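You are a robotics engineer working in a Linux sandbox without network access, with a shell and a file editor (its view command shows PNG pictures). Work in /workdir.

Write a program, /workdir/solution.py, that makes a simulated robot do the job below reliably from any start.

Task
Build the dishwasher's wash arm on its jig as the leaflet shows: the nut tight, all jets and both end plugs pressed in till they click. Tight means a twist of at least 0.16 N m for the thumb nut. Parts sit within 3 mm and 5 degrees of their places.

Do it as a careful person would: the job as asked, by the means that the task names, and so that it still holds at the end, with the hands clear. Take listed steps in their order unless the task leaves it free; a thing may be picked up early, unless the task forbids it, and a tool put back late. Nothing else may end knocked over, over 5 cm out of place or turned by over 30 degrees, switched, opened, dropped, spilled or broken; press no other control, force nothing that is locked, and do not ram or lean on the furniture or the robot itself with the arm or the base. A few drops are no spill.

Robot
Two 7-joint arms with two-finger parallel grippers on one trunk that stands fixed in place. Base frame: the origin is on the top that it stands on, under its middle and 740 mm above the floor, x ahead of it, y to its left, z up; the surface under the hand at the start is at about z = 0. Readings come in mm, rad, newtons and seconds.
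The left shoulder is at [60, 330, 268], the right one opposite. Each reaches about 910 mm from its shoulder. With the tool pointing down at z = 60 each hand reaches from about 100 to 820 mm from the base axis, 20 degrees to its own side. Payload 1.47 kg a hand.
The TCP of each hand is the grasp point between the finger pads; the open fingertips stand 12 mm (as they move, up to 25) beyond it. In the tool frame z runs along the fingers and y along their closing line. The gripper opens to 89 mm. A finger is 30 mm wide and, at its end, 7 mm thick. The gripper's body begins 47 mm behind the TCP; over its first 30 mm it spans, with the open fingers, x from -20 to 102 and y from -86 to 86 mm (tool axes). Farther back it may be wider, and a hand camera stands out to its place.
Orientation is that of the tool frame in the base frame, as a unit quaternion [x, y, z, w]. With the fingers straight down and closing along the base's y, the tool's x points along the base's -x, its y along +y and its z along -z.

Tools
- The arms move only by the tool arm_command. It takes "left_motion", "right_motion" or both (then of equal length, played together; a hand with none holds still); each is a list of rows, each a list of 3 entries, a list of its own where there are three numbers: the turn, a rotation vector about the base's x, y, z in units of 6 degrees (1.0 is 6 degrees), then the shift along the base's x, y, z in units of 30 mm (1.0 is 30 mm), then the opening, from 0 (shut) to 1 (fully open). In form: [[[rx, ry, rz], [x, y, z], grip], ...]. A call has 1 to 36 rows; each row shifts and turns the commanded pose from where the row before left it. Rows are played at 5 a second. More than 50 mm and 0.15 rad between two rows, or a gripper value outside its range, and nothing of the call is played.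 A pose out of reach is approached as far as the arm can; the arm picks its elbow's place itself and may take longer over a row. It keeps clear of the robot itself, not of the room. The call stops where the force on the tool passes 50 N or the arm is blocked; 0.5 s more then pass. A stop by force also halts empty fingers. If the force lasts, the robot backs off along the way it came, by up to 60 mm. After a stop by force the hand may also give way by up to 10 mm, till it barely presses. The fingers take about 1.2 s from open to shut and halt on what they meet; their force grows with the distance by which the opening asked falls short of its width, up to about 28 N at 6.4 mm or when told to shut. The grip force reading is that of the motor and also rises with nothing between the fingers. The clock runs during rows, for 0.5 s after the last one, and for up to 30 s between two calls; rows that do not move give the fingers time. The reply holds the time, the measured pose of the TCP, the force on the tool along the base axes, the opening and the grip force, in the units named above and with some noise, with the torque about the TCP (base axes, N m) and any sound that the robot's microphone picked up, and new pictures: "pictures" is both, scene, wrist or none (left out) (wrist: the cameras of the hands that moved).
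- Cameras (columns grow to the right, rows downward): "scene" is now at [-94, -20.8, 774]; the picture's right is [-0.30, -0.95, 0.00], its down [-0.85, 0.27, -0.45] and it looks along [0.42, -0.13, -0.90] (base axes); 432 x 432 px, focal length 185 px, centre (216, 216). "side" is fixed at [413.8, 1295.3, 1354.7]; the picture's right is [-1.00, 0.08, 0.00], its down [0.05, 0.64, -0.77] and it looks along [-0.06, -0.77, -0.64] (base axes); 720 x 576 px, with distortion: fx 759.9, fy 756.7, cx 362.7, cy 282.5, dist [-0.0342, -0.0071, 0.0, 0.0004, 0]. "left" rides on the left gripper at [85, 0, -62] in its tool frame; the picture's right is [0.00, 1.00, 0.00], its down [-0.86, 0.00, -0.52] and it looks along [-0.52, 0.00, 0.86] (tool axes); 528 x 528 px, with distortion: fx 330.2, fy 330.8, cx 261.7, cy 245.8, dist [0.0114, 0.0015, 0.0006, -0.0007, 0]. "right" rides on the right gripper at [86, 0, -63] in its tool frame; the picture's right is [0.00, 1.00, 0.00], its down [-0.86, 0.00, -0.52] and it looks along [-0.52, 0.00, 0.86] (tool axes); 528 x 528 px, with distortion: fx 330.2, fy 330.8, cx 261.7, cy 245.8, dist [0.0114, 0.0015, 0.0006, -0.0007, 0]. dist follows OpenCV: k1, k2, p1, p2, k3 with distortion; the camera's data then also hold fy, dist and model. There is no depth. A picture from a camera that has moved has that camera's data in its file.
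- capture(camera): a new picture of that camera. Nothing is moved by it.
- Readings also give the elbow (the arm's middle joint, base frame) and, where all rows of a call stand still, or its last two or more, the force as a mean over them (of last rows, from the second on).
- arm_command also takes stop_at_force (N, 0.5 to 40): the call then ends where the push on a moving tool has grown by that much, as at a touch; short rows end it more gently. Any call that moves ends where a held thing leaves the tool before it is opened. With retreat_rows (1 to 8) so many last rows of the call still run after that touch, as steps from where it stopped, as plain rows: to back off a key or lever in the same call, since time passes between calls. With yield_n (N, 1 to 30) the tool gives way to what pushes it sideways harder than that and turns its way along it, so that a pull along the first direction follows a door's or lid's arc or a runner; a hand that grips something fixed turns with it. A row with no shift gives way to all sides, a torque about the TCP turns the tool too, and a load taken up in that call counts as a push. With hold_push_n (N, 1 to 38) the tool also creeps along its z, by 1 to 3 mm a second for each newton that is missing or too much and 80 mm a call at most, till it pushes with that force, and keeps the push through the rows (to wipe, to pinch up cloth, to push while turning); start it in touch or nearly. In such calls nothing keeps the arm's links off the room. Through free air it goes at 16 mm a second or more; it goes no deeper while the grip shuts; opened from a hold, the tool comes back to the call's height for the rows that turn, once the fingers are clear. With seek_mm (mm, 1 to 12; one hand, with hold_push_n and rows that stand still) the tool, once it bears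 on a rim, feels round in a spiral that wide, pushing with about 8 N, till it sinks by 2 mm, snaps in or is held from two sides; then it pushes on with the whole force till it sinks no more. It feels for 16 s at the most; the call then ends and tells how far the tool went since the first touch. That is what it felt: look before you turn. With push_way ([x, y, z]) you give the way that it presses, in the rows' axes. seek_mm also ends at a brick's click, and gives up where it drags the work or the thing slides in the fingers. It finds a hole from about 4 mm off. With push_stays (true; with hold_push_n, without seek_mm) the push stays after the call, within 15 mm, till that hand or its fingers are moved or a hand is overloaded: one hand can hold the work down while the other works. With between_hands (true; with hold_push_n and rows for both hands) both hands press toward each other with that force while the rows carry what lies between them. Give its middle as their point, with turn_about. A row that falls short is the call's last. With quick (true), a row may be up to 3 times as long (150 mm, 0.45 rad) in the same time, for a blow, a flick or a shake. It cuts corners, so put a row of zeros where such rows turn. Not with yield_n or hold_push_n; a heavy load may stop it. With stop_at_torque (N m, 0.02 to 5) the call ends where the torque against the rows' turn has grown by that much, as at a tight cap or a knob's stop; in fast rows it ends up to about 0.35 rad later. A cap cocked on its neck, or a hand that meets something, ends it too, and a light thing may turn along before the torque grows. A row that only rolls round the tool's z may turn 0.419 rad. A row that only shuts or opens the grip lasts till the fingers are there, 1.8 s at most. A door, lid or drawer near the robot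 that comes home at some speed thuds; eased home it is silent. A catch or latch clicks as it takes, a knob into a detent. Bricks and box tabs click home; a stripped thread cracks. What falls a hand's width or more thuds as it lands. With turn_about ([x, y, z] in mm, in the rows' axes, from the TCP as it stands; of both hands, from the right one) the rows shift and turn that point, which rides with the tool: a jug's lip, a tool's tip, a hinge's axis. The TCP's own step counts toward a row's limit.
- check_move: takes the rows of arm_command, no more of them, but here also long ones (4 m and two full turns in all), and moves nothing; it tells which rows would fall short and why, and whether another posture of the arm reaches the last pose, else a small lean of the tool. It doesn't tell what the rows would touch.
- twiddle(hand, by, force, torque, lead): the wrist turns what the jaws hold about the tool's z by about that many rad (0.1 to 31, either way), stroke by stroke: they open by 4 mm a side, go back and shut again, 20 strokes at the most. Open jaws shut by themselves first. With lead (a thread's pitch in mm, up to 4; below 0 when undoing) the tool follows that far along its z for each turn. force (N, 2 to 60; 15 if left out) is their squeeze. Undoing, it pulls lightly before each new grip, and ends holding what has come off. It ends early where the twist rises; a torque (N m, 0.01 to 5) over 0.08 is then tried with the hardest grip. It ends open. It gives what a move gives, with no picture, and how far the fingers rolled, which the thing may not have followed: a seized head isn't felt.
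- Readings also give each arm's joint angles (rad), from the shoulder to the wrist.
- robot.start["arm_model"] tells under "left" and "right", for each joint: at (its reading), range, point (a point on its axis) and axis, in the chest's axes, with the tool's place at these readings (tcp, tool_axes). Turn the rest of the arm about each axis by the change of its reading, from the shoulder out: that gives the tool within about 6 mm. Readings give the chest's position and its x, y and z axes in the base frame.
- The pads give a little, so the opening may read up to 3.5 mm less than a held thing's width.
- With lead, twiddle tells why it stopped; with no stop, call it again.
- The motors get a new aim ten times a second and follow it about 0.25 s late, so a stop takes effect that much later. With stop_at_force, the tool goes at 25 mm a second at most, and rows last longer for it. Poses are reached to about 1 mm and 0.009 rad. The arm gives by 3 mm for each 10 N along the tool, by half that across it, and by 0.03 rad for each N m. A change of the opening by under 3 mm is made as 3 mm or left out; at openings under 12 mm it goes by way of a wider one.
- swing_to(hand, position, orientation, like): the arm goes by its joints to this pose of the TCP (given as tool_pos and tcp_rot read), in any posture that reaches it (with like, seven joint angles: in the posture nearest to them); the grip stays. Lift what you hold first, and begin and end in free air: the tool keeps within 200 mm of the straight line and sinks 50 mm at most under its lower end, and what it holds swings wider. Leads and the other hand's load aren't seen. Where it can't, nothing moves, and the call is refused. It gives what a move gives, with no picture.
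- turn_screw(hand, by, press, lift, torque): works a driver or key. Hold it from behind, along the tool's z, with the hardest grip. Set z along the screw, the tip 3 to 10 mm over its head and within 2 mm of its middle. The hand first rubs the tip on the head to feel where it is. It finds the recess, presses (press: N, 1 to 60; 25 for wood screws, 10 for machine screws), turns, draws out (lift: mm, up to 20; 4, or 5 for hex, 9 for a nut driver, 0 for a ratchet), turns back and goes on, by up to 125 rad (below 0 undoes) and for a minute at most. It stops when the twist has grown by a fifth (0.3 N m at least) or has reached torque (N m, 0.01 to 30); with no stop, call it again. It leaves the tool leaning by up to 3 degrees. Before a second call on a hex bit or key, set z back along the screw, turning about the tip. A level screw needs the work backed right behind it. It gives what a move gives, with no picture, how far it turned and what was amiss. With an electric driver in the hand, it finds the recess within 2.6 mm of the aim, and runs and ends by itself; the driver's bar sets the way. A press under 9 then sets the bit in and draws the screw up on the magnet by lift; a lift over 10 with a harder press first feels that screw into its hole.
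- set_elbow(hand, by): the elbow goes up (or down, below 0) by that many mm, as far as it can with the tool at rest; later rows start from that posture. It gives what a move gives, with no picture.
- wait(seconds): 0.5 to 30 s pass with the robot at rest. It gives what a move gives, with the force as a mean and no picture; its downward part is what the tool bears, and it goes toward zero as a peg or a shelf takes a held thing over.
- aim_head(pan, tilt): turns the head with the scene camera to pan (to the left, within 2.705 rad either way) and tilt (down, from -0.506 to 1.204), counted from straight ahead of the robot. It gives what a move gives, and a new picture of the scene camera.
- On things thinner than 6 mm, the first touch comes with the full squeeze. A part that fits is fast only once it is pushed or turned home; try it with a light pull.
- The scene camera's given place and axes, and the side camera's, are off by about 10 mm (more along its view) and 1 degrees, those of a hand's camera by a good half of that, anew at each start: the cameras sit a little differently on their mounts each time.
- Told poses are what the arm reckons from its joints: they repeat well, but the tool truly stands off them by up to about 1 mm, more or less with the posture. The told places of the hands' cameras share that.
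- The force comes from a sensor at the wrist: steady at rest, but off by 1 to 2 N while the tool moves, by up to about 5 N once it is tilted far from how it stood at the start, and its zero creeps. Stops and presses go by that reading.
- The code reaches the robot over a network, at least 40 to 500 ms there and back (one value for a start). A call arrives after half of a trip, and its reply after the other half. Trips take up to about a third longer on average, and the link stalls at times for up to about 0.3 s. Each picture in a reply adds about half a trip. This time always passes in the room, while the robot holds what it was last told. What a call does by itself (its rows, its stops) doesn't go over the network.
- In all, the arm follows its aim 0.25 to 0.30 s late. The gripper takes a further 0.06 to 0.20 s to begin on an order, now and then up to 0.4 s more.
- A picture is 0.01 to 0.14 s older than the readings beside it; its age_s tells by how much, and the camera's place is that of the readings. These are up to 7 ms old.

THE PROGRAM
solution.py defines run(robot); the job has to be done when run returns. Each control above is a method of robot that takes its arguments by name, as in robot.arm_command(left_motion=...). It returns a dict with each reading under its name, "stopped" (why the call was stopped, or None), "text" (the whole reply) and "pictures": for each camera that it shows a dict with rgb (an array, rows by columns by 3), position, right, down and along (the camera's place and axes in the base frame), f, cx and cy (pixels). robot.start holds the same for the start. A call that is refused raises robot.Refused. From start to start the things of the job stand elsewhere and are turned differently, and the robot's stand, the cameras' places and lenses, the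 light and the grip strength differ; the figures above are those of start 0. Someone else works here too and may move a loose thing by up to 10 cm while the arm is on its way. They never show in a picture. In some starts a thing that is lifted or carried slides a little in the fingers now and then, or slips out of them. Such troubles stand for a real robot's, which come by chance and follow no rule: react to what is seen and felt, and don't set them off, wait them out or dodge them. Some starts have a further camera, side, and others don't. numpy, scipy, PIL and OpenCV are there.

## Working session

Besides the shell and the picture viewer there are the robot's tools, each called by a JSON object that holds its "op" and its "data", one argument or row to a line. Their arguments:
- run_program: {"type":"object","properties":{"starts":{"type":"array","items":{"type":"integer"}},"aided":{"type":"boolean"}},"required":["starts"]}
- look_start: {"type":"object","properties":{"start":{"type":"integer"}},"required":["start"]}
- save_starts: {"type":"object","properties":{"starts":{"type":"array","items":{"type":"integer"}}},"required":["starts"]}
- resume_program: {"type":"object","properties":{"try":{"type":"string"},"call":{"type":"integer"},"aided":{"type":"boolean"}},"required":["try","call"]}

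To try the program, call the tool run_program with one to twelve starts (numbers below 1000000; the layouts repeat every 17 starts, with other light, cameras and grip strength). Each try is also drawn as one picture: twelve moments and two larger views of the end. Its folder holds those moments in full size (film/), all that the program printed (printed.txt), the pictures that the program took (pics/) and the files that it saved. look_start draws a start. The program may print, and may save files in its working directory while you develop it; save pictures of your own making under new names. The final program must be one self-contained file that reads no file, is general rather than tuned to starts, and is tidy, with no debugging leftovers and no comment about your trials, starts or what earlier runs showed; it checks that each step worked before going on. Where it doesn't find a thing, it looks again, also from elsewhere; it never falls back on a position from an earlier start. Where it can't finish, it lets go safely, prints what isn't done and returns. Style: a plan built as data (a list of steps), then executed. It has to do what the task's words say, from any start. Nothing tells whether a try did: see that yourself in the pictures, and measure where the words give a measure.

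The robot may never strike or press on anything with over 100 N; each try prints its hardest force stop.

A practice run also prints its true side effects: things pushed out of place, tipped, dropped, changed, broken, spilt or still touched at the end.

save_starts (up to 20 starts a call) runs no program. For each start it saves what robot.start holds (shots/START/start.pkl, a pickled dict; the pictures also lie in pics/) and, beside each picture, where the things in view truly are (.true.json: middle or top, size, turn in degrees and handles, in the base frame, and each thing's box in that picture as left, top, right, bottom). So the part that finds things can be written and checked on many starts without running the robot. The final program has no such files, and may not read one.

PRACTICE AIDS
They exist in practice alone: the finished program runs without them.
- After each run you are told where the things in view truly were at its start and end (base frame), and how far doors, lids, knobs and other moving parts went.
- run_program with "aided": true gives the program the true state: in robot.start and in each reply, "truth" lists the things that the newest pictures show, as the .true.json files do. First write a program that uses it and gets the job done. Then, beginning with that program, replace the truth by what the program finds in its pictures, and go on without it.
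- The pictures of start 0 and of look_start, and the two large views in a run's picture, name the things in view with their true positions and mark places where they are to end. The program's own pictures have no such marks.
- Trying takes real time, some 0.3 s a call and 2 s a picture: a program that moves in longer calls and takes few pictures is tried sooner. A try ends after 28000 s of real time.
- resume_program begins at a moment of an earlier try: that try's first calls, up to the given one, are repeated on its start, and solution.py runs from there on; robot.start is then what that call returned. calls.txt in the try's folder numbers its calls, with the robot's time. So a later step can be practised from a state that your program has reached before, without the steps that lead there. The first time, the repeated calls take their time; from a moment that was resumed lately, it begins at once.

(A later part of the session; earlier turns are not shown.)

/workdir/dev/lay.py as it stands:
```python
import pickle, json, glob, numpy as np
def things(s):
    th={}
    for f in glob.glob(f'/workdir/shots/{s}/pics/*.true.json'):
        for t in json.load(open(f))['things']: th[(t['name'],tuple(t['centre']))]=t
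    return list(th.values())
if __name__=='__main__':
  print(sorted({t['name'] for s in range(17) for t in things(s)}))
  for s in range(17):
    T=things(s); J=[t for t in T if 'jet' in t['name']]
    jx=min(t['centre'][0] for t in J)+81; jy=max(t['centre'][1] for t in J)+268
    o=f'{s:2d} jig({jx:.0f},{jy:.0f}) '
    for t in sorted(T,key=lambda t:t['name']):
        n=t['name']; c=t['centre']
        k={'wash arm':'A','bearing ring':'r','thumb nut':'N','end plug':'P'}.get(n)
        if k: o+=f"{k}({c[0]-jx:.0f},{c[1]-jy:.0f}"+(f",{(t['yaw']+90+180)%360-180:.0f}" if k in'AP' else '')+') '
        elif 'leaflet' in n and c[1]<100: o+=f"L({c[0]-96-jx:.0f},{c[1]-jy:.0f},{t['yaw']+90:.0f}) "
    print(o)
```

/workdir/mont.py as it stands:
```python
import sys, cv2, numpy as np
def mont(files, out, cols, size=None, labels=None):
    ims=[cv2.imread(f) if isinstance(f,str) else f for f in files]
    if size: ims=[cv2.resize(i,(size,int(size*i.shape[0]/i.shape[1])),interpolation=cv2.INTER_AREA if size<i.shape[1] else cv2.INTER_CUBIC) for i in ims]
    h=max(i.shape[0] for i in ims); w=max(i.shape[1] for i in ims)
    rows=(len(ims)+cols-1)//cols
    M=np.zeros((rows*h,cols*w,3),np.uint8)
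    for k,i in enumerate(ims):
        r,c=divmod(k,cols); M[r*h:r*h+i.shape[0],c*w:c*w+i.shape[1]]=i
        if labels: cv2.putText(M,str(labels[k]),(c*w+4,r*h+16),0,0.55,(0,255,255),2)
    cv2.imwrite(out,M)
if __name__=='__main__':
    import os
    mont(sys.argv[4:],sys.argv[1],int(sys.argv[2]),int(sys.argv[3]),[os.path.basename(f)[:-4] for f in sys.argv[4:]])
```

```bash
cd /workdir && sed -n 1,420p dev/p4.py
```

```text
# ------------------------------------------------------------------------------------ the bench

class Bench:
    """What is known of the things on the work top."""

    def __init__(self, kinds):
        self.parts = [Part(kind) for kind in kinds]
        self.arm = next(part for part in self.parts if part.kind is WASH_ARM)
        self.jig = None
        self.jig_solids, self.leaflet, self.tray, self.clutter = [], [], [], []

    def having(self, state, kind=None):
        return [part for part in self.parts if part.state == state and kind in (None, part.kind)]

    def part_solids(self, *without):
        return [solid for part in self.parts if part.state != "lost" and part not in without
                for solid in part.solids()]

    def solids(self, *without):
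        return (ROBOT_SOLIDS + self.jig_solids + self.leaflet + self.tray + self.clutter
                + self.part_solids(*without))

    def assembly(self):
        """The room that the finished wash arm takes up."""
        return [Solid(self.jig, (-20, -ARM_END, ARM_SEAT), (20, ARM_END, ARM_TOP + 16)),
                Solid(self.jig, (-27, -90, ARM_SEAT), (27, 90, NUT_SEAT + NUT.height))]

    def scans(self, views, kind, *without):
        """Scans for one kind of part, in which the other known things are not mistaken for it."""
        arm = self.arm.solids() if self.arm.state != "lost" else []
        screens = ROBOT_SOLIDS + self.jig_solids[1:] + arm
        ignored = self.leaflet + self.part_solids(self.arm, *without)
        if kind.colour == "black":
            ignored += screens + self.jig_solids[:1] + self.tray
        return [Scan(view, kind, ignored, screens) for view in views]

    def levels(self, point_at):
        """The heights of the surfaces that a line of sight meets; `point_at` follows that line."""
        tops = {PLATE_TOP: self.jig_solids[:1], TRAY_TOP: self.tray,
                ARM_TOP: self.arm.solids() if self.arm.state == "fitted" else []}
        found = [level for level, solids in tops.items()
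                 if clearance(point_at(level + 8)[None] - 9 * UP, solids) < 2]
        spot = point_at(8)
        on_top = spot[0] > 0 and any(np.linalg.norm(spot - p) < REACH for p in SHOULDERS.values())
        if on_top and clearance(spot[None], self.jig_solids[:1] + self.tray + self.leaflet) > 0:
            found.append(0.0)
        return found

    def on_spindle(self, kind):
        """The poses in which a part of this kind may be on the spindle."""
        if kind is NUT:
            levels = NUT_SEAT, SPINDLE_TOP - 3.5
        elif kind is RING:
            levels = ARM_TOP if self.arm.state == "fitted" else COLLAR_TOP, SPINDLE_SHOULDER, SPINDLE_TOP
        else:
            levels = ()
        return [self.jig.shifted(level * UP) for level in levels]

    def note(self, part, pose):
        part.pose, part.state = pose, "loose"
        self.clutter = [solid for solid in self.clutter if solid.distance(part.middle[None])[0] > 0]

    def note_clutter(self, views):
        """Takes dark things that do not belong to the job as obstacles."""
        ticks = np.arange(-500, 501, 10.0)
        grid = np.stack(np.meshgrid(self.jig.p[0] + ticks, self.jig.p[1] + 200 + ticks, [25.0]), -1)[:, :, 0]
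        dark, seen = np.zeros((2, *grid.shape[:2]))
        for scan in self.scans(views, PLUG):
            pixels = scan.view.project(grid.reshape(-1, 3))
            shown = scan.view.shows(pixels, scan.hidden).reshape(seen.shape)
            dark += shown & map_coordinates(scan.mask, pixels.T[::-1], order=0).reshape(seen.shape)
            seen += shown
        for _, _, cells in blobs(dark > 0.7 * np.maximum(seen, 1), 12):
            (x, y), radius = cv2.minEnclosingCircle(np.float32(grid[cells][:, :2]))
            solid = post(Pose([x, y, 0]), radius + 5, 0, 65)
            if radius < 110 and all(solid.distance(p.middle[None])[0] > 15 for p in self.having("loose")):
                self.clutter.append(solid)

    def free_spots(self, part):
        """Open places on the work top, those near the part first."""
        solids = self.solids(part) + self.assembly()
        spots = [self.jig([x, y, 0]) for x in range(-220, 61, 20) for y in range(-160, 381, 20)]
        rooms = [clearance(spot + [[0, 0, 5], [0, 0, 45]], solids, 70) for spot in spots]
        costs = [np.linalg.norm(spot - part.middle) - 8 * room for spot, room in zip(spots, rooms)]
        return [spots[k] for k in np.argsort(costs) if rooms[k] > 45]


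# --------------------------------------------------------------------------------------- grasps

APPROACH = 92.0
CARRY_HEIGHT = 46.0
TIP_GAP = 1.8
TURN_FROM, TURN_TO = -60.0, 30.0


@dataclass
class Grasp:
    tool: Pose
    widths: tuple
    opening: float
    cost: float

    @property
    def hover(self):
        return self.tool.shifted(-APPROACH * self.tool.axis)


def grasp_at(point, floor, yaw, pitch, offset, widths, gap, cost):
    """A grasp with the fingertips at the height `floor` and `point` at `offset` along the tool's x."""
    R = attitude(yaw, pitch)
    corner = min((R @ [x - offset, 0, 0])[2] for x in (-15, 15))
    depth = (point[2] + corner - floor) / -R[2, 2]
    tool = Pose(point - R @ [offset, 0, fingertip(widths[0]) - depth], R)
    return Grasp(tool, widths, widths[1] + 2 * gap, cost + abs(pitch) + 3 * (7 - gap))


def floor_under(part):
    """The height down to which the fingers may reach beside a part."""
    if part.lying:
        return part.pose.p[2] - part.kind.radius + TIP_GAP
    return min(part.pose.p[2], part.pose(part.kind.height * UP)[2]) + TIP_GAP


def head_middle(part):
    return part.pose((part.kind.height - part.kind.taper) / 2 * UP)


def fitting_grasps(part):
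    """Grasps that leave free the faces on which the part is fitted."""
    kind, floor, widths = part.kind, floor_under(part), (2 * part.kind.radius,) * 2
    for gap in (7, 3.5):
        if kind is WASH_ARM:
            for yaw, pitch in itertools.product((90, 270), (0, -14, -28)):
                yield grasp_at(part.middle, floor + 1.2, bearing(part.pose.R[:, 0]) + yaw, pitch, 0,
                               widths, gap, 0)
        elif kind is PLUG:
            for yaw, offset in ((180, -17), (0, 17)):
                yield grasp_at(part.pose.p, floor, bearing(part.pose.axis) + yaw, 0, offset,
                               widths, gap, 20 * (offset > 0))
        else:
            for yaw, pitch in itertools.product(range(0, 360, 15), (0,) if kind is NUT else (0, -12, -24)):
                yield grasp_at(part.pose(4 * UP), floor + 2.2 * (kind is NUT), yaw, pitch, pitch / 2.4,
                               widths, gap, abs(wrap(yaw - 90)) / 15)


def fetching_grasps(part):
    """Grasps that are only good enough to take a small part to a better place."""
    kind, floor = part.kind, floor_under(part)
    points = part.pose(part.points())
    for swing in range(0, 360, 15):
        yaw = swing + (bearing(part.pose.axis) if part.lying else 0)
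        across = points @ heading(yaw + 90)
        point = part.middle if part.lying and swing % 180 else head_middle(part)
        point = point + heading(yaw + 90) * ((across.max() + across.min()) / 2 - point @ heading(yaw + 90))
        width = across.max() - across.min()
        square = not part.lying or swing % 90 == 0
        widths = (width if square else min(2 * kind.radius, kind.height + kind.stem), width)
        cost = 0 if not part.lying or swing % 180 == 0 else 10 if square else 40
        for gap, (pitch, offset) in itertools.product((7, 3.5), ((0, 0), (0, 9), (0, -9), (-25, -8), (-50, -11))):
            yield grasp_at(point, floor, yaw, pitch, offset, widths, gap, cost + abs(offset))


def turning_grasps(part):
    """Grasps from which a quarter turn of the hand brings an upset part toward its proper rest."""
    point, floor = head_middle(part), floor_under(part)
    slope = np.radians(-TURN_FROM)
    offset = min((point[2] - floor - 2.2 * np.cos(slope)) / np.sin(slope) - 15, 5)
    swings = range(0, 360, 15) if not part.lying else (0,) if part.kind.stem else (0, 180)
    for swing in swings:
        yaw = swing + (bearing(part.pose.axis) if part.lying else 0)
        yield grasp_at(point, floor, yaw, TURN_FROM, offset, (2 * part.kind.radius,) * 2, 7, 0)


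def useful_grasps(part):
    return turning_grasps(part) if part.upset else fitting_grasps(part)


def awkwardness(hand, tool):
    """A cost for tool poses near the limits of the arm; infinite where it should not go."""
    twist, span, pitch = abs(hand.twist(tool) - 180), hand.span(tool.p), angles(tool.R)[1]
    if span > REACH or (pitch < -40 and (twist > 50 or span < 430)):
        return np.inf
    return 3 * max(twist - 150, 0) + max(220 - span, 0)


def rank_grasps(hand, part, grasps, solids):
    """The grasps that the hand has room for, the best first."""
    ranked, bodies = [], {}
    near = [solid for solid in solids if solid.distance(part.middle[None])[0] < 330]
    for grasp in grasps:
        cost = grasp.cost + awkwardness(hand, grasp.tool)
        if cost == np.inf:
            continue
        if grasp.opening not in bodies:
            bodies[grasp.opening] = gripper_points(grasp.opening)
        points = grasp.tool(bodies[grasp.opening])
        raised = np.maximum(points, [-np.inf, -np.inf, floor_under(part) + 6.5])
        room = clearance(raised, near, 8)
        if room > 1 and clearance(points, near, 1) > 0.3:
            tried = sum(Pose(R=R).error_to(Pose(R=grasp.tool.R))[1] < 20 for R in part.failed_grasps)
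            ranked.append((cost + 5 * (8 - room) + 25 * tried, grasp))
    for _, grasp in sorted(ranked, key=lambda pair: pair[0]):
        way_in = [grasp.tool.toward(grasp.hover, share) for share in (0.15, 0.35, 0.6, 1)]
        if all(clearance(pose(bodies[grasp.opening]), near, 2) > 1 for pose in way_in):
            yield grasp


# -------------------------------------------------------------------------------------- the job

PARKED = {"left": Pose([400, 420, 340], attitude(90)), "right": Pose([480, -500, 340], attitude(90))}
OVERVIEW = [Pose([x, y, z], attitude(0, pitch)) for x, y, z, pitch in (
    (410, 100, 320, -15), (220, 20, 300, -20), (250, -190, 290, -20), (330, -120, 320, 25))]
MORE_OVERVIEW = [Pose([x, y, z], attitude(yaw, pitch)) for x, y, z, yaw, pitch in (
    (330, 0, 340, 0, 25), (330, -240, 340, 0, 25), (280, -60, 340, 90, -25), (280, -260, 320, 90, -25))]
CALIBRATION_VIEWS = ((250, 45, 5), (260, 110, -28), (240, 180, -10), (250, 250, 0), (205, 90, -5),
                     (270, 140, 10), (270, 300, -15))
GOOD_MATCH = 0.62
LANE = 76.0
PRESS_FORCE = 30.0
NUT_TWIST, NUT_PITCH = 0.25, 1.25


class Job:
    def __init__(self, robot, kinds):
        readings = dict(robot.start)
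        self.hands = {side: Hand(robot, side, readings) for side in SHOULDERS}
        self.bench = Bench(kinds)

    # Getting about

    def routes(self, hand, goal):
        """Lists of corners that lead to a goal. A part is carried low and beside the jig if it can be."""
        here, jig = hand.pose, self.bench.jig
        if hand.part:
            low = [[here.toward(goal, max(1 - LANE / (np.linalg.norm((goal.p - here.p)[:2]) + 1), 0)).p]]
            for x in (-LANE, LANE):
                first, last = (jig([x, jig.inverse()(pose.p)[1], 0]) for pose in (here, goal))
                low += [[last], [first, last]]

            def cost(vias):
                legs = list(zip([here.p] + vias, vias + [goal.p]))
                nearest = min(hand.span(a + k * (b - a)) for a, b in legs for k in (0, 0.25, 0.5, 0.75))
                return sum(np.linalg.norm((b - a)[:2]) for a, b in legs) + 5 * max(280 - nearest, 0)

            for vias in sorted(low, key=cost):
                turned = [Pose(via, goal.R if via is vias[-1] else here.R).at_height(here.p[2]) for via in vias]
                top = max(here.p[2], goal.p[2])
                yield turned + [turned[-1].at_height(top), goal.at_height(top), goal]
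        for level in (0, 150, 220, 340):
            start, end = here.at_height(max(level, here.p[2])), goal.at_height(max(level, goal.p[2]))
            yield [start, end, goal]
            if jig:
                lane = [Pose([jig.p[0], *pose.p[1:]], pose.R) for pose in (start, end)]
                yield [start, *lane, end, goal]

    def route(self, hand, goal):
        """The poses along a free way to a goal, or None."""
        solids, body = self.bench.solids(hand.part), hand.body()
        room_at_goal = clearance(goal(body), solids, 12)
        room = min(room_at_goal, clearance(hand.pose(body), solids, 12)) - 1
        if room_at_goal < 1 or hand.span(goal.p) > REACH:
            return None
        for corners in self.routes(hand, goal):
            if all(clearance(pose(body), solids, 12) >= room for pose in hand.path(corners, 20)):
                poses = hand.path(corners, 35 if hand.part else 45)
                if hand.can_follow(poses):
                    return poses
        return None

    def travel(self, hand, goal):
        """Goes to a goal if there is a way. Returns whether it did."""
        poses = self.route(hand, goal)
        if poses:
            hand.follow(poses)
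            if clearance(hand.pose(hand.body()), self.bench.solids(hand.part), 30) >= 30:
                hand.straighten()
            hand.go(goal)
        return bool(poses)

    def must_travel(self, hand, goal):
        if not self.travel(hand, goal):
            raise Trouble(f"the {hand.side} hand found no free way")

    def draw_back(self, hand, height):
        """Lifts the hand until its lowest point is at a height, backing out from under an overhang."""
        here, body, solids = hand.pose, hand.body(), self.bench.solids(hand.part)
        rise = max(height - here(body)[:, 2].min(), 0) * UP
        if min(clearance(here.shifted(k * rise)(body), solids, 2) for k in (0.4, 0.7, 1)) < 1 < rise[2]:
            if here.axis[2] > -0.95:
                here = here.shifted(-55 * here.axis)
                hand.go(here)
                rise = max(height - here(body)[:, 2].min(), 0) * UP
        hand.follow(hand.path([here.shifted(rise)], 35, unwind=False))

    def park(self, hand):
        if hand.pose.error_to(PARKED[hand.side])[0] > 10:
            self.must_travel(hand, PARKED[hand.side])

    def other(self, hand):
        return next(other for other in self.hands.values() if other is not hand)

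    # Finding things

    def views(self, hand, poses):
        """Takes a picture from each of the poses that can be reached."""
        for pose in poses:
            hand.opening = FULL_OPENING
            if self.travel(hand, pose):
                yield hand.look()

    def two_views(self, hand, point, distance):
        """Pictures of a place from two sides."""
        outward = bearing(point - hand.shoulder)
        poses = [viewpoint(point, distance, outward + twist, -8) for twist in (120, 240, 180, 50, 310)]
        return list(itertools.islice(self.views(hand, poses), 2))

    def calibrate(self, hand, views):
        """Fits the camera's mount and the wash arm's pose to more pictures of the arm's holes."""
        arm = self.bench.arm
        aim = arm.pose(WASH_ARM.height * UP) + [45 if arm.state == "loose" else 15, 20, 0]
        poses = [viewpoint(aim, *view) for view in CALIBRATION_VIEWS]
        poses = [pose for pose in poses if hand.span(pose.p) > 270]
        views = views + list(itertools.islice(self.views(hand, poses), 5))
        sightings = [(view, find_wash_arm(view, arm.pose.p[2], arm.pose)[1]) for view in views]
        sightings = [(view, seen) for view, seen in sightings if seen]
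        if len(sightings) < 3:
            raise Trouble("too few holes of the wash arm were seen")
        pose, mount, misfit = adjust(sightings, arm.pose, hand.mount, True)
        if misfit > 0.9:
            raise Trouble("the pictures of the wash arm do not agree")
        arm.pose, hand.mount = pose.at_height(arm.pose.p[2]), mount
        for view in views:
            view.remount(mount)
        return views

    def sight(self, hand, part, views, near, reach):
        """The pose in which some pictures show a part within reach of a pose, or None."""
        if part.kind is WASH_ARM:
            for level in (0.0, ARM_SEAT):
                found = [(view, *find_wash_arm(view, level, near if reach < 50 else None)) for view in views]
                found = [(view, pose, seen) for view, pose, seen in found if seen]
                if found:
                    view, pose, seen = max(found, key=lambda sighting: len(sighting[2]))
                    pose, _, misfit = adjust([(view, seen)], pose, hand.mount, False)
                    if misfit < 1.2:
                        return pose.at_height(level)
            return None
        expected = [near] * (reach < 50) + self.bench.on_spindle(part.kind)
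        for match, pose in find_parts(self.bench.scans(views, part.kind, part), self.bench.levels, expected):
            if match > GOOD_MATCH and np.linalg.norm(pose.p - near.p) < reach:
                return pose
        return None

    def search(self, hand, part):
        """Looks for a lost part, first where it was last and then all over the work top."""
        last = part.pose or self.bench.jig.shifted([0, 200, 0])
        places = [self.bench.jig([x, y, 0]) for x in (-170, 40) for y in (-300, -90, 120, 330)]
        places = [last.at_height(0).p] + sorted(places, key=lambda place: np.linalg.norm(place - last.p))
        sides = ((120, 300, -18), (240, 300, -18), (180, 260, 5), (50, 260, 5), (310, 260, 5))
        order = sorted(itertools.product(range(len(places)), range(len(sides))), key=sum)
        poses = [viewpoint(places[p], sides[s][1], bearing(places[p] - hand.shoulder) + sides[s][0], sides[s][2])
                 for p, s in order]
        for view in self.views(hand, poses):
            lead = self.sight(hand, part, [view], last, np.inf)
            if lead:
                views = self.two_views(hand, lead(part.kind.middle), 220) or [view]
                pose = self.sight(hand, part, views, lead, 40)
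                if pose:
                    return self.bench.note(part, pose)
        raise Trouble(f"a {part.kind.name} is nowhere to be seen")

    def check_place(self, hand, part):
        """Corrects a part's pose from a picture. Returns how it has moved from the pose expected."""
        expected = part.pose
        pose = self.sight(hand, part, [hand.look()], expected, 40)
        if pose is None:
            part.state = "lost"
            raise Trouble(f"the {part.kind.name} is not where it was")
        self.bench.note(part, pose)
        if not part.lying and part.kind is not WASH_ARM:
            part.pose = Pose(pose.p, turn_onto(expected.axis, pose.axis) @ expected.R)
        return part.pose * expected.inverse()

    # Handling parts

    def grip(self, hand, part, grasps):
        """Closes the fingers on a part. Returns False if none of the grasps can be reached."""
        for grasp in itertools.islice(rank_grasps(hand, part, grasps, self.bench.solids(part)), 10):
            hand.opening = grasp.opening
            poses = self.route(hand, grasp.hover)
            if poses and hand.can_follow(poses + [grasp.tool]):
                break
        else:
            return False
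        self.must_travel(hand, grasp.hover)
        tool = self.check_place(hand, part) * grasp.tool
        distance, swing = tool.error_to(grasp.tool)
        if distance > 5 or swing > 7:
            raise Trouble(f"the {part.kind.name} has moved")
        hand.go(tool.shifted(-28 * tool.axis), within=0.8)
        blocked = hand.feel(tool.p - hand.pose.p, 6) and hand.pose.error_to(tool)[0] > 3
        if not blocked:
            hand.jaws(0)
        if blocked or not grasp.widths[0] - 3 < hand.width < grasp.widths[1] + 3:
            part.failed_grasps.append(tool.R)
            hand.jaws(grasp.opening)
            hand.go(grasp.hover)
            raise Trouble(f"the fingers missed the {part.kind.name}")
        hand.part, hand.hold = part, Pose(hand.pose.p, tool.R).inverse() * part.pose
        hand.hold.p[1] -= hand.hold(part.kind.middle)[1]
        return True

    def lift(self, hand):
        bottom = hand.part.pose(hand.part.points())[:, 2].min()
        on_jig = hand.part.middle[2] > COLLAR_TOP
        self.draw_back(hand, SPINDLE_TOP + 12 if on_jig else max(CARRY_HEIGHT, bottom + 30))

    def release(self, hand):
        """Opens the fingers and draws back. Returns the part that was held."""
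        part = hand.part_with("loose")
```

```bash
cd /workdir && sed -n 421,800p dev/p4.py; cat dev/dbg.py; cat mk.sh lg.sh pv.py
```

```text
        hand.jaws(hand.width + 12)
        self.draw_back(hand, max(part.middle[2] + 45, 70))
        return part

    def set_down(self, hand, spot, R):
        """Puts the held part on the work top, with the tool turned to R. Returns whether it could."""
        middle, lowest = R @ hand.hold(hand.part.kind.middle), (hand.body() @ R.T)[:, 2].min()
        goal = Pose([*(spot - middle)[:2], -lowest], R)
        if awkwardness(hand, goal) > 40 or not self.travel(hand, goal.shifted(25 * UP)):
            return False
        hand.feel(-29 * UP, 3, 3)
        part = self.release(hand)
        part.pose = part.pose.shifted(-part.pose(part.points())[:, 2].min() * UP)
        return True

    def put_aside(self, hand, user):
        """Puts the held part where the hand `user` can go on with it."""
        part, held = hand.part, hand.pose * hand.hold
        solids = self.bench.solids(part) + self.bench.assembly()
        spots = self.bench.free_spots(part)
        if part.kind is WASH_ARM:
            spots = [self.bench.jig([x, 0, 0]) for x in (-110, -90, -140)]
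        for spot in spots:
            swings = (0,)
            if part.lying:
                outward = bearing(spot - user.shoulder)
                swings = [outward + twist - bearing(held.axis) for twist in ((180,) if part.upset else (90, 270, 0))]
            for swing in sorted(swings, key=lambda angle: abs(wrap(angle))):
                trial = Part(part.kind, Pose(spot, turn(swing * UP) @ held.R))
                trial.pose.p += spot - trial.middle
                trial.pose.p[2] -= trial.pose(part.points())[:, 2].min()
                if next(rank_grasps(user, trial, useful_grasps(trial), solids), None):
                    if self.set_down(hand, spot, turn(swing * UP) @ hand.pose.R):
                        return
        raise Trouble(f"there is no place to put the {part.kind.name}")

    def move_aside(self, hand, part, user):
        """Takes a part to a better place. Returns False if it cannot be reached."""
        if part.kind is WASH_ARM or not self.grip(hand, part, fetching_grasps(part)):
            return False
        self.lift(hand)
        self.put_aside(hand, user)
        return True

    def turn_over(self, hand):
        """Gives the held part a quarter turn and puts it down."""
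        self.draw_back(hand, 70)
        R = attitude(angles(hand.pose.R)[0], TURN_TO)
        spots = [hand.part.middle] * (floor_under(hand.part) < PLATE_TOP) + self.bench.free_spots(hand.part)
        if not any(self.set_down(hand, spot, R) for spot in spots[:25]):
            raise Trouble(f"there is no room to turn the {hand.part.kind.name} over")

    def take(self, hand, kind):
        """Picks up a part of one kind, ready for fitting; it rights or frees one first if need be."""
        for _ in range(8):
            parts = sorted(self.bench.having("loose", kind), key=lambda part: (
                not part.upset, np.linalg.norm(part.pose.p - self.bench.jig.p)))
            for part in parts:
                if self.grip(hand, part, useful_grasps(part)):
                    if not part.upset:
                        return self.lift(hand)
                    self.turn_over(hand)
                    break
                if (part.upset or part is parts[-1]) and self.move_aside(hand, part, hand):
                    break
            else:
                self.free_up(hand, parts[0])
        raise Trouble(f"no {kind.name} could be picked up")

    def free_up(self, hand, part):
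        """Moves a neighbour out of a part's way, or has the other hand bring the part."""
        for neighbour in self.bench.having("loose"):
            if 0 < np.linalg.norm(neighbour.middle - part.middle) < 45 and self.move_aside(hand, neighbour, hand):
                return
        helper = self.other(hand)
        self.park(hand)
        brought = helper.mount.any() and self.move_aside(helper, part, hand)
        self.park(helper)
        if not brought:
            raise Trouble(f"the {part.kind.name} is out of reach")

    def tool_for(self, hand, seat, swings):
        """The best tool pose that puts the held part on a seat, turned by one of the swings."""
        body, solids = gripper_points(hand.width + 12), self.bench.solids(hand.part)

        def cost(tool):
            return (awkwardness(hand, tool) - 5 * clearance(tool(body), solids, 8)
                    + abs(wrap(angles(tool.R)[0] - 90)) / 15)

        return min((seat * Pose(R=turn(swing * UP)) * hand.hold.inverse() for swing in swings), key=cost)

    def onto_spindle(self, hand, seat, rest):
        """Lowers the held part over the spindle until it is `rest` above its seat."""
        tool = self.tool_for(hand, seat, range(0, 360, 180 if hand.part.kind is WASH_ARM else 15))
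        above = tool.shifted((SPINDLE_TOP + 9 - seat.p[2]) * UP)
        self.must_travel(hand, above.shifted(4 * UP))
        hand.go(above, within=0.6)
        for radius in (3, 4, 6, None):
            hand.feel((tool.p[2] + rest - 5 - hand.pose.p[2]) * UP, 4, 3)
            gap = hand.pose.p[2] - tool.p[2] - rest
            if gap < 1.5 or (gap < 5 and radius != 3):
                return
            if radius:
                hand.seek(-UP, 8, radius)
        hand.go(above)
        raise Trouble(f"the {hand.part.kind.name} did not go onto the spindle")

    def push(self, hand, tool, way):
        """Pushes firmly toward a tool pose, then eases off. Returns how far short of it the hand is."""
        hand.shift(way * ((tool.p - hand.pose.p) @ way + 12), 2, stop_at_force=PRESS_FORCE)
        force = -hand.reading("contact_force") @ way
        if force > 4:
            hand.shift(-way * force * (0.3 if way[2] < -0.5 else 0.15))
        return (tool.p - hand.pose.p) @ way

    def insert(self, hand, seat):
        """Sets the held part's stem into its hole and presses it in. Returns whether it clicked."""
        kind, way = hand.part.kind, -seat.axis
        if kind is PLUG:
            R = attitude(bearing(way) + (0 if hand.hold.axis[0] > 0 else 180))
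            tool = Pose(seat.p - R @ hand.hold.p, R)
        else:
            tool = self.tool_for(hand, seat, range(0, 360, 15))
        before = tool.shifted(-(kind.stem + 6) * way)
        clear = before.shifted(-(22 if kind is PLUG else 7) * way)
        self.must_travel(hand, clear)
        hand.go(before, within=0.6)
        hand.clicked = False
        hand.feel(tool.p - 2 * way - hand.pose.p, 5, 2)
        for radius in (4, 7):
            if (tool.p - hand.pose.p) @ way > kind.stem - 2:
                hand.seek(way, 10, radius)
        if (tool.p - hand.pose.p) @ way < kind.stem - 2:
            if self.push(hand, tool, way) < 6 or hand.clicked:
                self.release(hand).pose = seat
                return hand.clicked
        hand.go(clear)
        raise Trouble(f"the {kind.name} did not go into its hole")

    def press_with_fingertips(self, hand, part, seat):
        """Presses a part that is in its hole. Returns whether it is home."""
        way, sideways = -seat.axis, part.kind is PLUG
        R = attitude(bearing(way) if sideways else 90)
        contact = [-15, 0, fingertip(0) - 8] if sideways else [0, 0, fingertip(0)]
        tool = Pose(seat(part.kind.height * UP) - R @ contact, R)
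        hand.jaws(0)
        self.must_travel(hand, tool.shifted(-25 * way))
        hand.clicked = False
        touched = hand.feel(tool.p + 4 * way - hand.pose.p, 5, 3)
        home = touched and (self.push(hand, tool, way) < 1.5 or hand.clicked)
        hand.go(tool.shifted(-25 * way))
        return home

    def locate_all(self, hand, kind):
        for part in self.bench.having("lost", kind):
            self.search(hand, part)

    def recover(self, hand):
        """Brings a hand back to empty and clear after some trouble."""
        if hand.part:
            self.lift(hand)
            self.put_aside(hand, hand)
        hand.jaws(max(hand.width, 40))
        self.draw_back(hand, 110)

    # The steps of the plan

    def unfold(self, _):
        """Draws the hands in level from the sides of the room, then raises them."""
        for hand in self.hands.values():
            x, y, z = hand.pose.p
            hand.go(Pose([max(x, 330), np.clip(y, -500, 500), z], hand.pose.R))
            hand.go(hand.pose.at_height(max(z, 340)))

    def survey(self, hand):
        """Finds the wash arm, the leaflet, the jig and the small parts that lie about."""
        bench, views, pose, leaflet = self.bench, [], None, None
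        for poses in (OVERVIEW, MORE_OVERVIEW):
            if not (pose and leaflet):
                views += self.views(hand, poses)
                pose, _ = max((find_wash_arm(view, 0.0) for view in views), key=lambda found: len(found[1]),
                              default=(None, {}))
                leaflet = find_leaflet(views)
        if not (pose and leaflet):
            raise Trouble("the wash arm or its leaflet is not to be seen")
        bench.note(bench.arm, pose)
        bench.leaflet = leaflet_solids(leaflet)
        views = self.calibrate(hand, views)
        bench.leaflet = leaflet_solids(find_leaflet(views) or leaflet)
        jig = find_jig(views, bench.arm.pose.p)
        if jig is None:
            raise Trouble("the jig is not to be seen")
        bench.jig = jig.at_height(0)
        bench.jig_solids = jig_solids(bench.jig)
        for kind in (RING, NUT, PLUG):
            found = find_parts(bench.scans(views, kind), bench.levels)
            for part, (match, pose) in zip(bench.having("lost", kind), found):
                if match > GOOD_MATCH + 0.1:
                    bench.note(part, pose)
        bench.note_clutter(views)

    def clear_way(self, hand):
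        """Moves the parts that could not be picked up once the wash arm is on the jig."""
        for kind in (RING, NUT, PLUG):
            self.locate_all(hand, kind)
        for part in self.bench.having("loose"):
            user = self.other(hand) if part.kind is PLUG else hand
            solids = self.bench.solids(part) + self.bench.assembly()
            if part.kind in (RING, NUT, PLUG) and not part.upset:
                if not next(rank_grasps(user, part, fitting_grasps(part), solids), None):
                    self.move_aside(hand, part, user)

    def stack(self, hand, kind, level):
        """Puts a ring or the wash arm onto the spindle."""
        seat = self.bench.jig.shifted(level * UP)
        self.locate_all(hand, kind)
        part = next((p for p in self.bench.having("loose", kind) if p.is_at(seat, 2.5, 2)), None)
        if part is None:
            self.take(hand, kind)
            self.onto_spindle(hand, seat, 0)
            part = self.release(hand)
            part.pose = Pose(seat.p, part.pose.R if kind is WASH_ARM else seat.R)
            self.draw_back(hand, level + 75)
            self.check_place(hand, part)
            if not part.is_at(seat, 2.5, 2):
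                raise Trouble(f"the {kind.name} does not sit in its place")
        part.state = "fitted"

    def screw_on(self, hand, kind, level):
        """Starts the nut on the thread and turns it until it is tight."""
        seat = self.bench.jig.shifted(level * UP)
        self.locate_all(hand, kind)
        nut, = self.bench.having("loose", kind)
        if not nut.is_at(seat, 4, 10):
            self.take(hand, kind)
            self.onto_spindle(hand, seat, 8.5)
        elif not self.grip(hand, nut, fitting_grasps(nut)):
            raise Trouble("the nut on the spindle cannot be reached")
        hand.part_with("loose")
        tight = any(hand.order("twiddle", hand=hand.side, by=31, force=20, torque=NUT_TWIST,
                               lead=NUT_PITCH)["stopped"] for _ in range(4))
        tight = tight and "torque asked" in hand.readings["stopped"]
        hand.opening, nut.pose = hand.width, seat
        self.draw_back(hand, level + 75)
        self.check_place(hand, nut)
        if not (tight and nut.is_at(seat, 2.5, 2)):
            raise Trouble("the nut is not tight")
        nut.state = "fitted"

    def measure_wash_arm(self, hand):
        self.calibrate(hand, [])

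    def find_jets(self, hand):
        """Finds the jets and the tray that they stand in, beyond an end of the jig."""
        bench, jets = self.bench, []
        for offset in ((0, -290), (0, -400), (-150, -250), (150, -330), (0, 290)):
            views = self.two_views(hand, bench.jig([*offset, TRAY_TOP]), 250)
            for kind in (BLUE_JET, ORANGE_JET) if views else ():
                found = find_parts(bench.scans(views, kind), lambda _: [TRAY_TOP])
                for part, (match, pose) in zip(bench.having("lost", kind), found):
                    if match > GOOD_MATCH:
                        bench.note(part, pose)
                        jets.append(bench.jig.inverse()(pose.p))
            if jets:
                low, high = np.min(jets, 0) - TRAY_RIM, np.max(jets, 0) + TRAY_RIM
                bench.tray = [Solid(bench.jig, (*low[:2], 0), (*high[:2], TRAY_TOP))]
                return
        raise Trouble("the jets are not to be seen")

    def press_in(self, hand, kind, y):
        """Presses a jet into a hole on top of the wash arm, or a plug into one of its ends."""
        arm = self.bench.arm.pose
        seat = hole_pose(arm, y)
        if kind is PLUG:
            seat = arm * Pose([0, y, WASH_ARM.height / 2], turn_onto(UP, [0, np.sign(y), 0]))
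        self.locate_all(hand, kind)
        part = next((p for p in self.bench.having("loose", kind) if p.is_at(seat, 4, 6)), None)
        clicked = False
        if part is None:
            self.take(hand, kind)
            part = hand.part
            clicked = self.insert(hand, seat)
        if not clicked and not self.press_with_fingertips(hand, part, seat):
            part.state = "lost"
            raise Trouble(f"the {kind.name} did not click in")
        part.pose, part.state = seat, "fitted"

    # Carrying out the plan

    def perform(self, step):
        """Carries out a step, trying again after trouble. Returns whether it is done."""
        hand = self.hands[step.side]
        for attempt in range(step.tries):
            try:
                if attempt:
                    self.recover(hand)
                if step.action is not Job.unfold:
                    self.park(self.other(hand))
                step.action(self, hand, *step.details)
                return True
            except Trouble as trouble:
                print(f"{step.name}: {trouble}")
        return False

    def finish(self):
        """Puts down whatever is held and takes the hands clear."""
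        for hand in self.hands.values():
            with suppress(Trouble):
                if hand.part:
                    self.recover(hand)
            with suppress(Trouble):
                self.park(hand)


@dataclass
class Step:
    name: str
    side: str
    action: object
    details: tuple = ()
    tries: int = 8


PLAN = [
    Step("raise the hands", "left", Job.unfold, tries=2),
    Step("look over the work top", "left", Job.survey, tries=3),
    Step("clear the way for the wash arm", "left", Job.clear_way),
    Step("lower ring", "left", Job.stack, (RING, COLLAR_TOP)),
    Step("wash arm", "left", Job.stack, (WASH_ARM, ARM_SEAT)),
    Step("upper ring", "left", Job.stack, (RING, ARM_TOP)),
    Step("thumb nut", "left", Job.screw_on, (NUT, NUT_SEAT)),
    Step("measure the wash arm's holes", "right", Job.measure_wash_arm, tries=3),
    Step("find the jets", "right", Job.find_jets, tries=2),
    *(Step(f"blue jet at {y} mm", "right", Job.press_in, (BLUE_JET, y)) for y in (112, 77, 42, -42, -77, -112)),
    *(Step(f"orange jet at {y} mm", "right", Job.press_in, (ORANGE_JET, y)) for y in (152, -152)),
    *(Step(f"end plug at {y:.0f} mm", "right", Job.press_in, (PLUG, y)) for y in (ARM_END, -ARM_END)),
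]


def run(robot):
    job = Job(robot, [step.details[0] for step in PLAN if step.details])
    left_over = list(itertools.dropwhile(job.perform, PLAN))
    job.finish()
    print("Not done: " + ", ".join(step.name for step in left_over) if left_over else "The wash arm is built.")


# ---- development wrapper
import pickle, traceback, time, re
np.set_printoptions(precision=1,suppress=True,linewidth=200)
_log=None
def LOG(*a):
    global _log
    _log=_log or open('log.txt','w')
    _print(*a,file=_log,flush=True)
def EV(*a): LOG('!!',*a)
import builtins; _print=builtins.print
def print(*a): EV(*a); _print(*a)
class Spy:
    def __init__(s,robot): s._r=robot; s.start=robot.start; s.Refused=robot.Refused; s._n=0; s.truth=None
    def __getattr__(s,name):
        def f(**k):
            try: r=getattr(s._r,name)(**k)
            except s.Refused as e: EV('refused',name,e); raise
            s._n+=1
            side='left' if 'left_motion' in k or k.get('hand')=='left' else 'right'
            opts=' '.join(f'{a}={b}' for a,b in k.items() if 'motion' not in a and a not in('position','orientation','like','hand','push_way'))
            extra=[re.sub(r'; the commanded pose.*','',l) for l in r['text'].split('\n') if not l.startswith(('time_s','left_','right_','chest','head')) and 'joints allow' not in l]
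            if name=='capture': s.truth=r.get('truth'); s.pic=r['pictures'][k['camera']]
            if 'time_s' in r and name!='capture':
                g=lambda n:np.array(r[side+'_'+n])
                LOG(f"#{s._n} {r['time_s']:.1f} {side[0]} {name[:5]} n{len(k.get(side+'_motion',[]))} {opts} p{g('tool_pos')} a{angles(Rotation.from_quat(g('tcp_rot')).as_matrix())} F{g('contact_force')} w{g('gripper_width')} j{g('joint angles')}",*extra)
            elif name=='check_move':
                if 'short' in r['text']: LOG(f'#{s._n} check',r['text'][:200])
            else: LOG(f'#{s._n}',name,opts)
            return r
        return f
def _wrap(cls,name,after=None,before=None):
    old=getattr(cls,name)
    def new(self,*a,**k):
        if before: before(self,*a,**k)
        r=old(self,*a,**k)
        if after: after(self,r,*a,**k)
        return r
    setattr(cls,name,new)
def _saved(hand,view):
    spy=hand.robot; rec=dict(spy.pic); rec.update(tool_pos=hand.reading('tool_pos'),tcp_rot=hand.reading('tcp_rot'),truth=spy.truth,width=hand.width,side=hand.side,mount=hand.mount)
    rec['rgb']=cv2.imencode('.png',rec['rgb'])[1]; pickle.dump(rec,open(f'v{spy._n:03d}.pkl','wb'))
_wrap(Hand,'look',_saved)
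def _err(spy,kind,pose):
    c=pose(kind.middle); T=[t for t in spy.truth or [] if t['name']==kind.name]
    if not T: return ''
    t=min(T,key=lambda t:np.linalg.norm(c-t['centre'])); return f"err{c-t['centre']} tilt{t.get('tilt')} yaw{t.get('yaw')}"
def _sighted(job,pose,hand,part,views,near,reach):
    LOG('sight',part.kind.name,None if pose is None else f'{pose.p} ax{pose.axis} d{pose.p-near.p} '+_err(hand.robot,part.kind,pose))
_wrap(Job,'sight',_sighted)
_fp=find_parts
def find_parts(*a,**k):
    r=_fp(*a,**k); LOG('found',a[0][0].kind.name,len(a[0]),*[f'{m:.2f}{p.p}' for m,p in r]); return r
_adj=adjust
def adjust(s,*a):
    r=_adj(s,*a); LOG('adjust',[len(x[1]) for x in s],r[0].p,round(bearing(r[0].R[:,0]),2),np.array2string(r[1],precision=2),round(r[2],2)); return r
_wrap(Job,'perform',before=lambda job,step:LOG('==',step.name,'cpu',round(time.process_time())))
def _bench(job,r,hand):
    b=job.bench; LOG('jig',b.jig.p,round(bearing(b.jig.R[:,0]),2),'clutter',[(s.local.inverse().p[:2],round(s.radius)) for s in b.clutter])
_wrap(Job,'note_clutter' if 0 else 'survey',_bench)
for _s in PLAN:
    if _s.action.__name__=='survey': _s.action=Job.survey
_run=run
def run(robot):
    try: _run(Spy(robot))
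    except Exception: print(traceback.format_exc()[-600:])
#!/bin/sh
# ./mk.sh [extra dev files]  -> solution.py ; ./mk.sh final -> without the development wrapper
cd /workdir
if [ "$1" = final ]; then cat dev/p1.py dev/p2.py dev/p3.py dev/p4.py > solution.py
else cat dev/p1.py dev/p2.py dev/p3.py dev/p4.py dev/dbg.py "$@" > solution.py; fi
python3 -c "import runpy; runpy.run_path('solution.py')" && wc -l solution.py
#!/bin/sh
# lg.sh run  -> non-call lines
grep -v '^#' runs/$1/log.txt | sed 's/array//g' | cut -c1-${2:-170}
import sys,pickle,cv2,numpy as np,glob
from mont import mont
cols=int(sys.argv[1]); size=int(sys.argv[2]); run=None; ims=[]; lab=[]
for a in sys.argv[3:]:
    if not a.isdigit(): run=a; continue
    d=pickle.load(open(f'runs/{run}/v{int(a):03d}.pkl','rb'))
    ims.append(cv2.rotate(cv2.imdecode(d['rgb'],1)[:,:,::-1].copy(),cv2.ROTATE_180)); lab.append(f'{run[-7:]} {a}')
mont(ims,'v/a.png',cols,size,lab)
```

```bash
cd /workdir && ls runs | tail -20; ./lg.sh 014_start15 | head -70; ls runs/014_start15 | head -60; cat dev/t3.py dev/t0.py
```

```text
008_start3
008_start6
008_start8
008_start9
009_start12
010_start15
011_start15
012_start17
012_start18
012_start19
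012_start20
012_start21
012_start22
012_start23
012_start24
012_start25
012_start26
013_start0
014_start15
014_start19
== raise the hands cpu 0
== look over the work top cpu 0
adjust [3, 9, 6, 9, 7, 9, 7, 9, 7] [ 293.5 -284.9   -1.3] -1.24 [-2.05 -4.2  -5.62 -0.22  0.13  0.23] 0.3
found bearing ring 13 0.92[ 183.7 -162.9    0. ] 0.89[278.2  25.8   0. ]
found thumb nut 13 0.91[284.3 119.    0. ]
found end plug 13 0.82[385.2 -74.5  10.4] 0.79[484.7  69.2  10.4]
jig [ 380.2 -249.     0. ] -0.01 clutter [(([ 320.2, -519. ]), 37), (([ 395.2, -514. ]), 56), (([393.6, 247.6]), 74), (([395.2, 391. ]), 61)]
== clear the way for the wash arm cpu 6
found end plug 1 0.87[385.5 -72.4  10.4]
sight end plug [385.5 -72.4  10.4] ax[-1.   0.1  0. ] d[0.3 2.1 0. ] err[0.1 3.1 0.4] tilt90 yaw-94.0
== lower ring cpu 8
found bearing ring 1 0.97[ 182.9 -163.4    0. ]
sight bearing ring [ 182.9 -163.4    0. ] ax[0. 0. 1.] d[-0.8 -0.6  0. ] err[-0.1  0.6 -0.5] tilt0 yaw33.0
found bearing ring 1 0.99[ 380.  -249.8   30. ]
sight bearing ring [ 380.  -249.8   30. ] ax[0. 0. 1.] d[-0.2 -0.8  0. ] err[ 0.   0.2 -0.5] tilt0 yaw32.0
== wash arm cpu 9
adjust [7] [ 293.2 -285.9   -0. ] -1.28 [-2.05 -4.2  -5.62 -0.22  0.13  0.23] 0.51
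sight wash arm [ 293.2 -285.9    0. ] ax[0. 0. 1.] d[-0.4 -1.1  0. ] err[0.2 0.1 0. ] tilt0 yaw-91.0
adjust [7] [ 380.3 -250.4   39. ] 0.27 [-2.05 -4.2  -5.62 -0.22  0.13  0.23] 0.43
sight wash arm [ 380.3 -250.4   39. ] ax[0. 0. 1.] d[ 0.1 -1.4  0. ] err[ 0.3 -0.4  0. ] tilt0 yaw-90.0
== upper ring cpu 10
found bearing ring 1 0.96[277.7  25.2   0. ]
sight bearing ring [277.7  25.2   0. ] ax[0. 0. 1.] d[-0.5 -0.6  0. ] err[-0.3  0.2 -0.5] tilt0 yaw158.0
found bearing ring 1 0.63[ 379.9 -258.1   78.4]
sight bearing ring [ 379.9 -258.1   78.4] ax[0. 1. 0.] d[-0.3 -9.  15.4] err[-0.1 -3.6 10.4] tilt0 yaw160.0
!! upper ring: the bearing ring does not sit in its place
found bearing ring 1 0.69[ 379.9 -249.9   78.4]
sight bearing ring [ 379.9 -249.9   78.4] ax[0. 1. 0.] d[-0.   8.2  0. ] err[-0.1  4.6 10.4] tilt0 yaw160.0
!! upper ring: the bearing ring has moved
found bearing ring 1 0.69[ 379.9 -249.9   78.4]
sight bearing ring [ 379.9 -249.9   78.4] ax[0. 1. 0.] d[0. 0. 0.] err[-0.1  4.6 10.4] tilt0 yaw160.0
!! upper ring: the fingers missed the bearing ring
found bearing ring 1 0.75[ 379.9 -249.9   78.4]
sight bearing ring [ 379.9 -249.9   78.4] ax[0. 1. 0.] d[0. 0. 0.] err[-0.1  5.6 10.4] tilt0 yaw156.0
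!! upper ring: the fingers missed the bearing ring
found bearing ring 1 0.76[ 379.9 -249.9   78.4]
sight bearing ring [ 379.9 -249.9   78.4] ax[0. 1. 0.] d[0. 0. 0.] err[-0.1  5.6 10.4] tilt0 yaw153.0
!! upper ring: the fingers missed the bearing ring
found bearing ring 1 0.73[ 379.9 -249.9   78.4]
sight bearing ring [ 379.9 -249.9   78.4] ax[0. 1. 0.] d[0. 0. 0.] err[-0.1  5.6 10.4] tilt0 yaw153.0
!! upper ring: the fingers missed the bearing ring
found bearing ring 1 0.75[ 379.9 -249.9   78.4]
sight bearing ring [ 379.9 -249.9   78.4] ax[0. 1. 0.] d[0. 0. 0.] err[-0.1  5.6 10.4] tilt0 yaw155.0
!! upper ring: the fingers missed the bearing ring
found bearing ring 1 0.74[ 379.9 -249.9   78.4]
sight bearing ring [ 379.9 -249.9   78.4] ax[0. 1. 0.] d[0. 0. 0.] err[-0.1  5.6 10.4] tilt0 yaw155.0
!! upper ring: the fingers missed the bearing ring
!! Not done: upper ring, thumb nut, measure the wash arm's holes, find the jets, blue jet at 112 mm, blue jet at 77 mm, blue jet at 42 mm, blue jet at -42 mm, blue jet at
calls.txt
film
film.png
log.txt
pics
printed.txt
solution.py
v009.pkl
v012.pkl
v015.pkl
v018.pkl
v021.pkl
v024.pkl
v027.pkl
v030.pkl
v033.pkl
v036.pkl
v039.pkl
v043.pkl
v047.pkl
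v053.pkl
v069.pkl
v082.pkl
v088.pkl
v103.pkl
v109.pkl
v121.pkl
v129.pkl
v137.pkl
v151.pkl
v168.pkl
v182.pkl
v195.pkl
v209.pkl
from t0 import *
M=pickle.load(open('/workdir/dev/mounts.pkl','rb')); ims=[]
def crop(v,c,masks,r=32,z=4):
    px=v.project(np.array(c,float)); x,y=np.round(px).astype(int)
    if min(x,y)<r or max(x,y)>527-r: return
    im=(255*(v.rgb[y-r:y+r,x-r:x+r,::-1]/255.)**0.6).astype(np.uint8); im=cv2.resize(im,None,fx=z,fy=z,interpolation=cv2.INTER_CUBIC)
    for m,col in zip(masks,[(0,255,255),(0,0,255),(255,0,0)]):
        m=cv2.resize(m[y-r:y+r,x-r:x+r].astype(np.uint8),None,fx=z,fy=z,interpolation=cv2.INTER_NEAREST)
        cv2.drawContours(im,cv2.findContours(m,cv2.RETR_LIST,cv2.CHAIN_APPROX_NONE)[0],-1,col,1)
    ims.append(im)
if __name__=='__main__':
  for s,k in ((3,NUT),(9,NUT),(8,NUT),(3,PLUG),(15,PLUG),(15,None)):
    d=f'/workdir/runs/008_start{s}'; T=lay.things(s); n0=len(ims)
    S={n:load(f'{d}/{n}.pkl',M[s]) for n in 's0 s1 s2 s3 c0 c1 c2 c3'.split()}
    for t in ([x for x in T if x['name']==k.name] if k else [dict(centre=[398,356,10],yaw=80),dict(centre=[233,327,10],yaw=0)]):
        kk=k or PLUG; c=np.array(t['centre'],float); R=turn_onto(UP,-heading(t['yaw']+90)) if kk is PLUG else np.eye(3); p=Pose(c-R@kk.middle,R)
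        for v in S.values():
            sc=Scan(v,kk,[],[])
            if sc.match(p)[1]>0.5 and len(ims)<n0+4: crop(v,c,[sc.mask,sc.silhouette(p)])
  mont(ims,'/workdir/v/a.png',6)
import sys,pickle,glob,time,os
sys.path.insert(0,'/workdir'); sys.path.insert(0,'/workdir/dev')
for f in ('p1','p2','p3'): exec(compile(open(f'/workdir/dev/{f}.py').read(),f,'exec'))
from mont import mont
import lay
np.set_printoptions(precision=2,suppress=True,linewidth=170)
def load(f,mount=np.zeros(6)):
    d=pickle.load(open(f,'rb')); v=View(d,Pose(d['tool_pos'],Rotation.from_quat(d['tcp_rot']).as_matrix()),d['width'],mount); v.rgb=d['rgb']; v.truth=d.get('truth'); return v
def show(v,masks=(),gamma=0.7):
    im=(255*(v.rgb[:,:,::-1]/255.)**gamma).astype(np.uint8).copy()
    for m,c in zip(masks,[(0,255,255),(0,0,255),(0,255,0),(255,0,255),(255,255,0)]*9):
        cv2.drawContours(im,cv2.findContours(m.astype(np.uint8),cv2.RETR_LIST,cv2.CHAIN_APPROX_NONE)[0],-1,c,1)
    return cv2.rotate(im,cv2.ROTATE_180)
```

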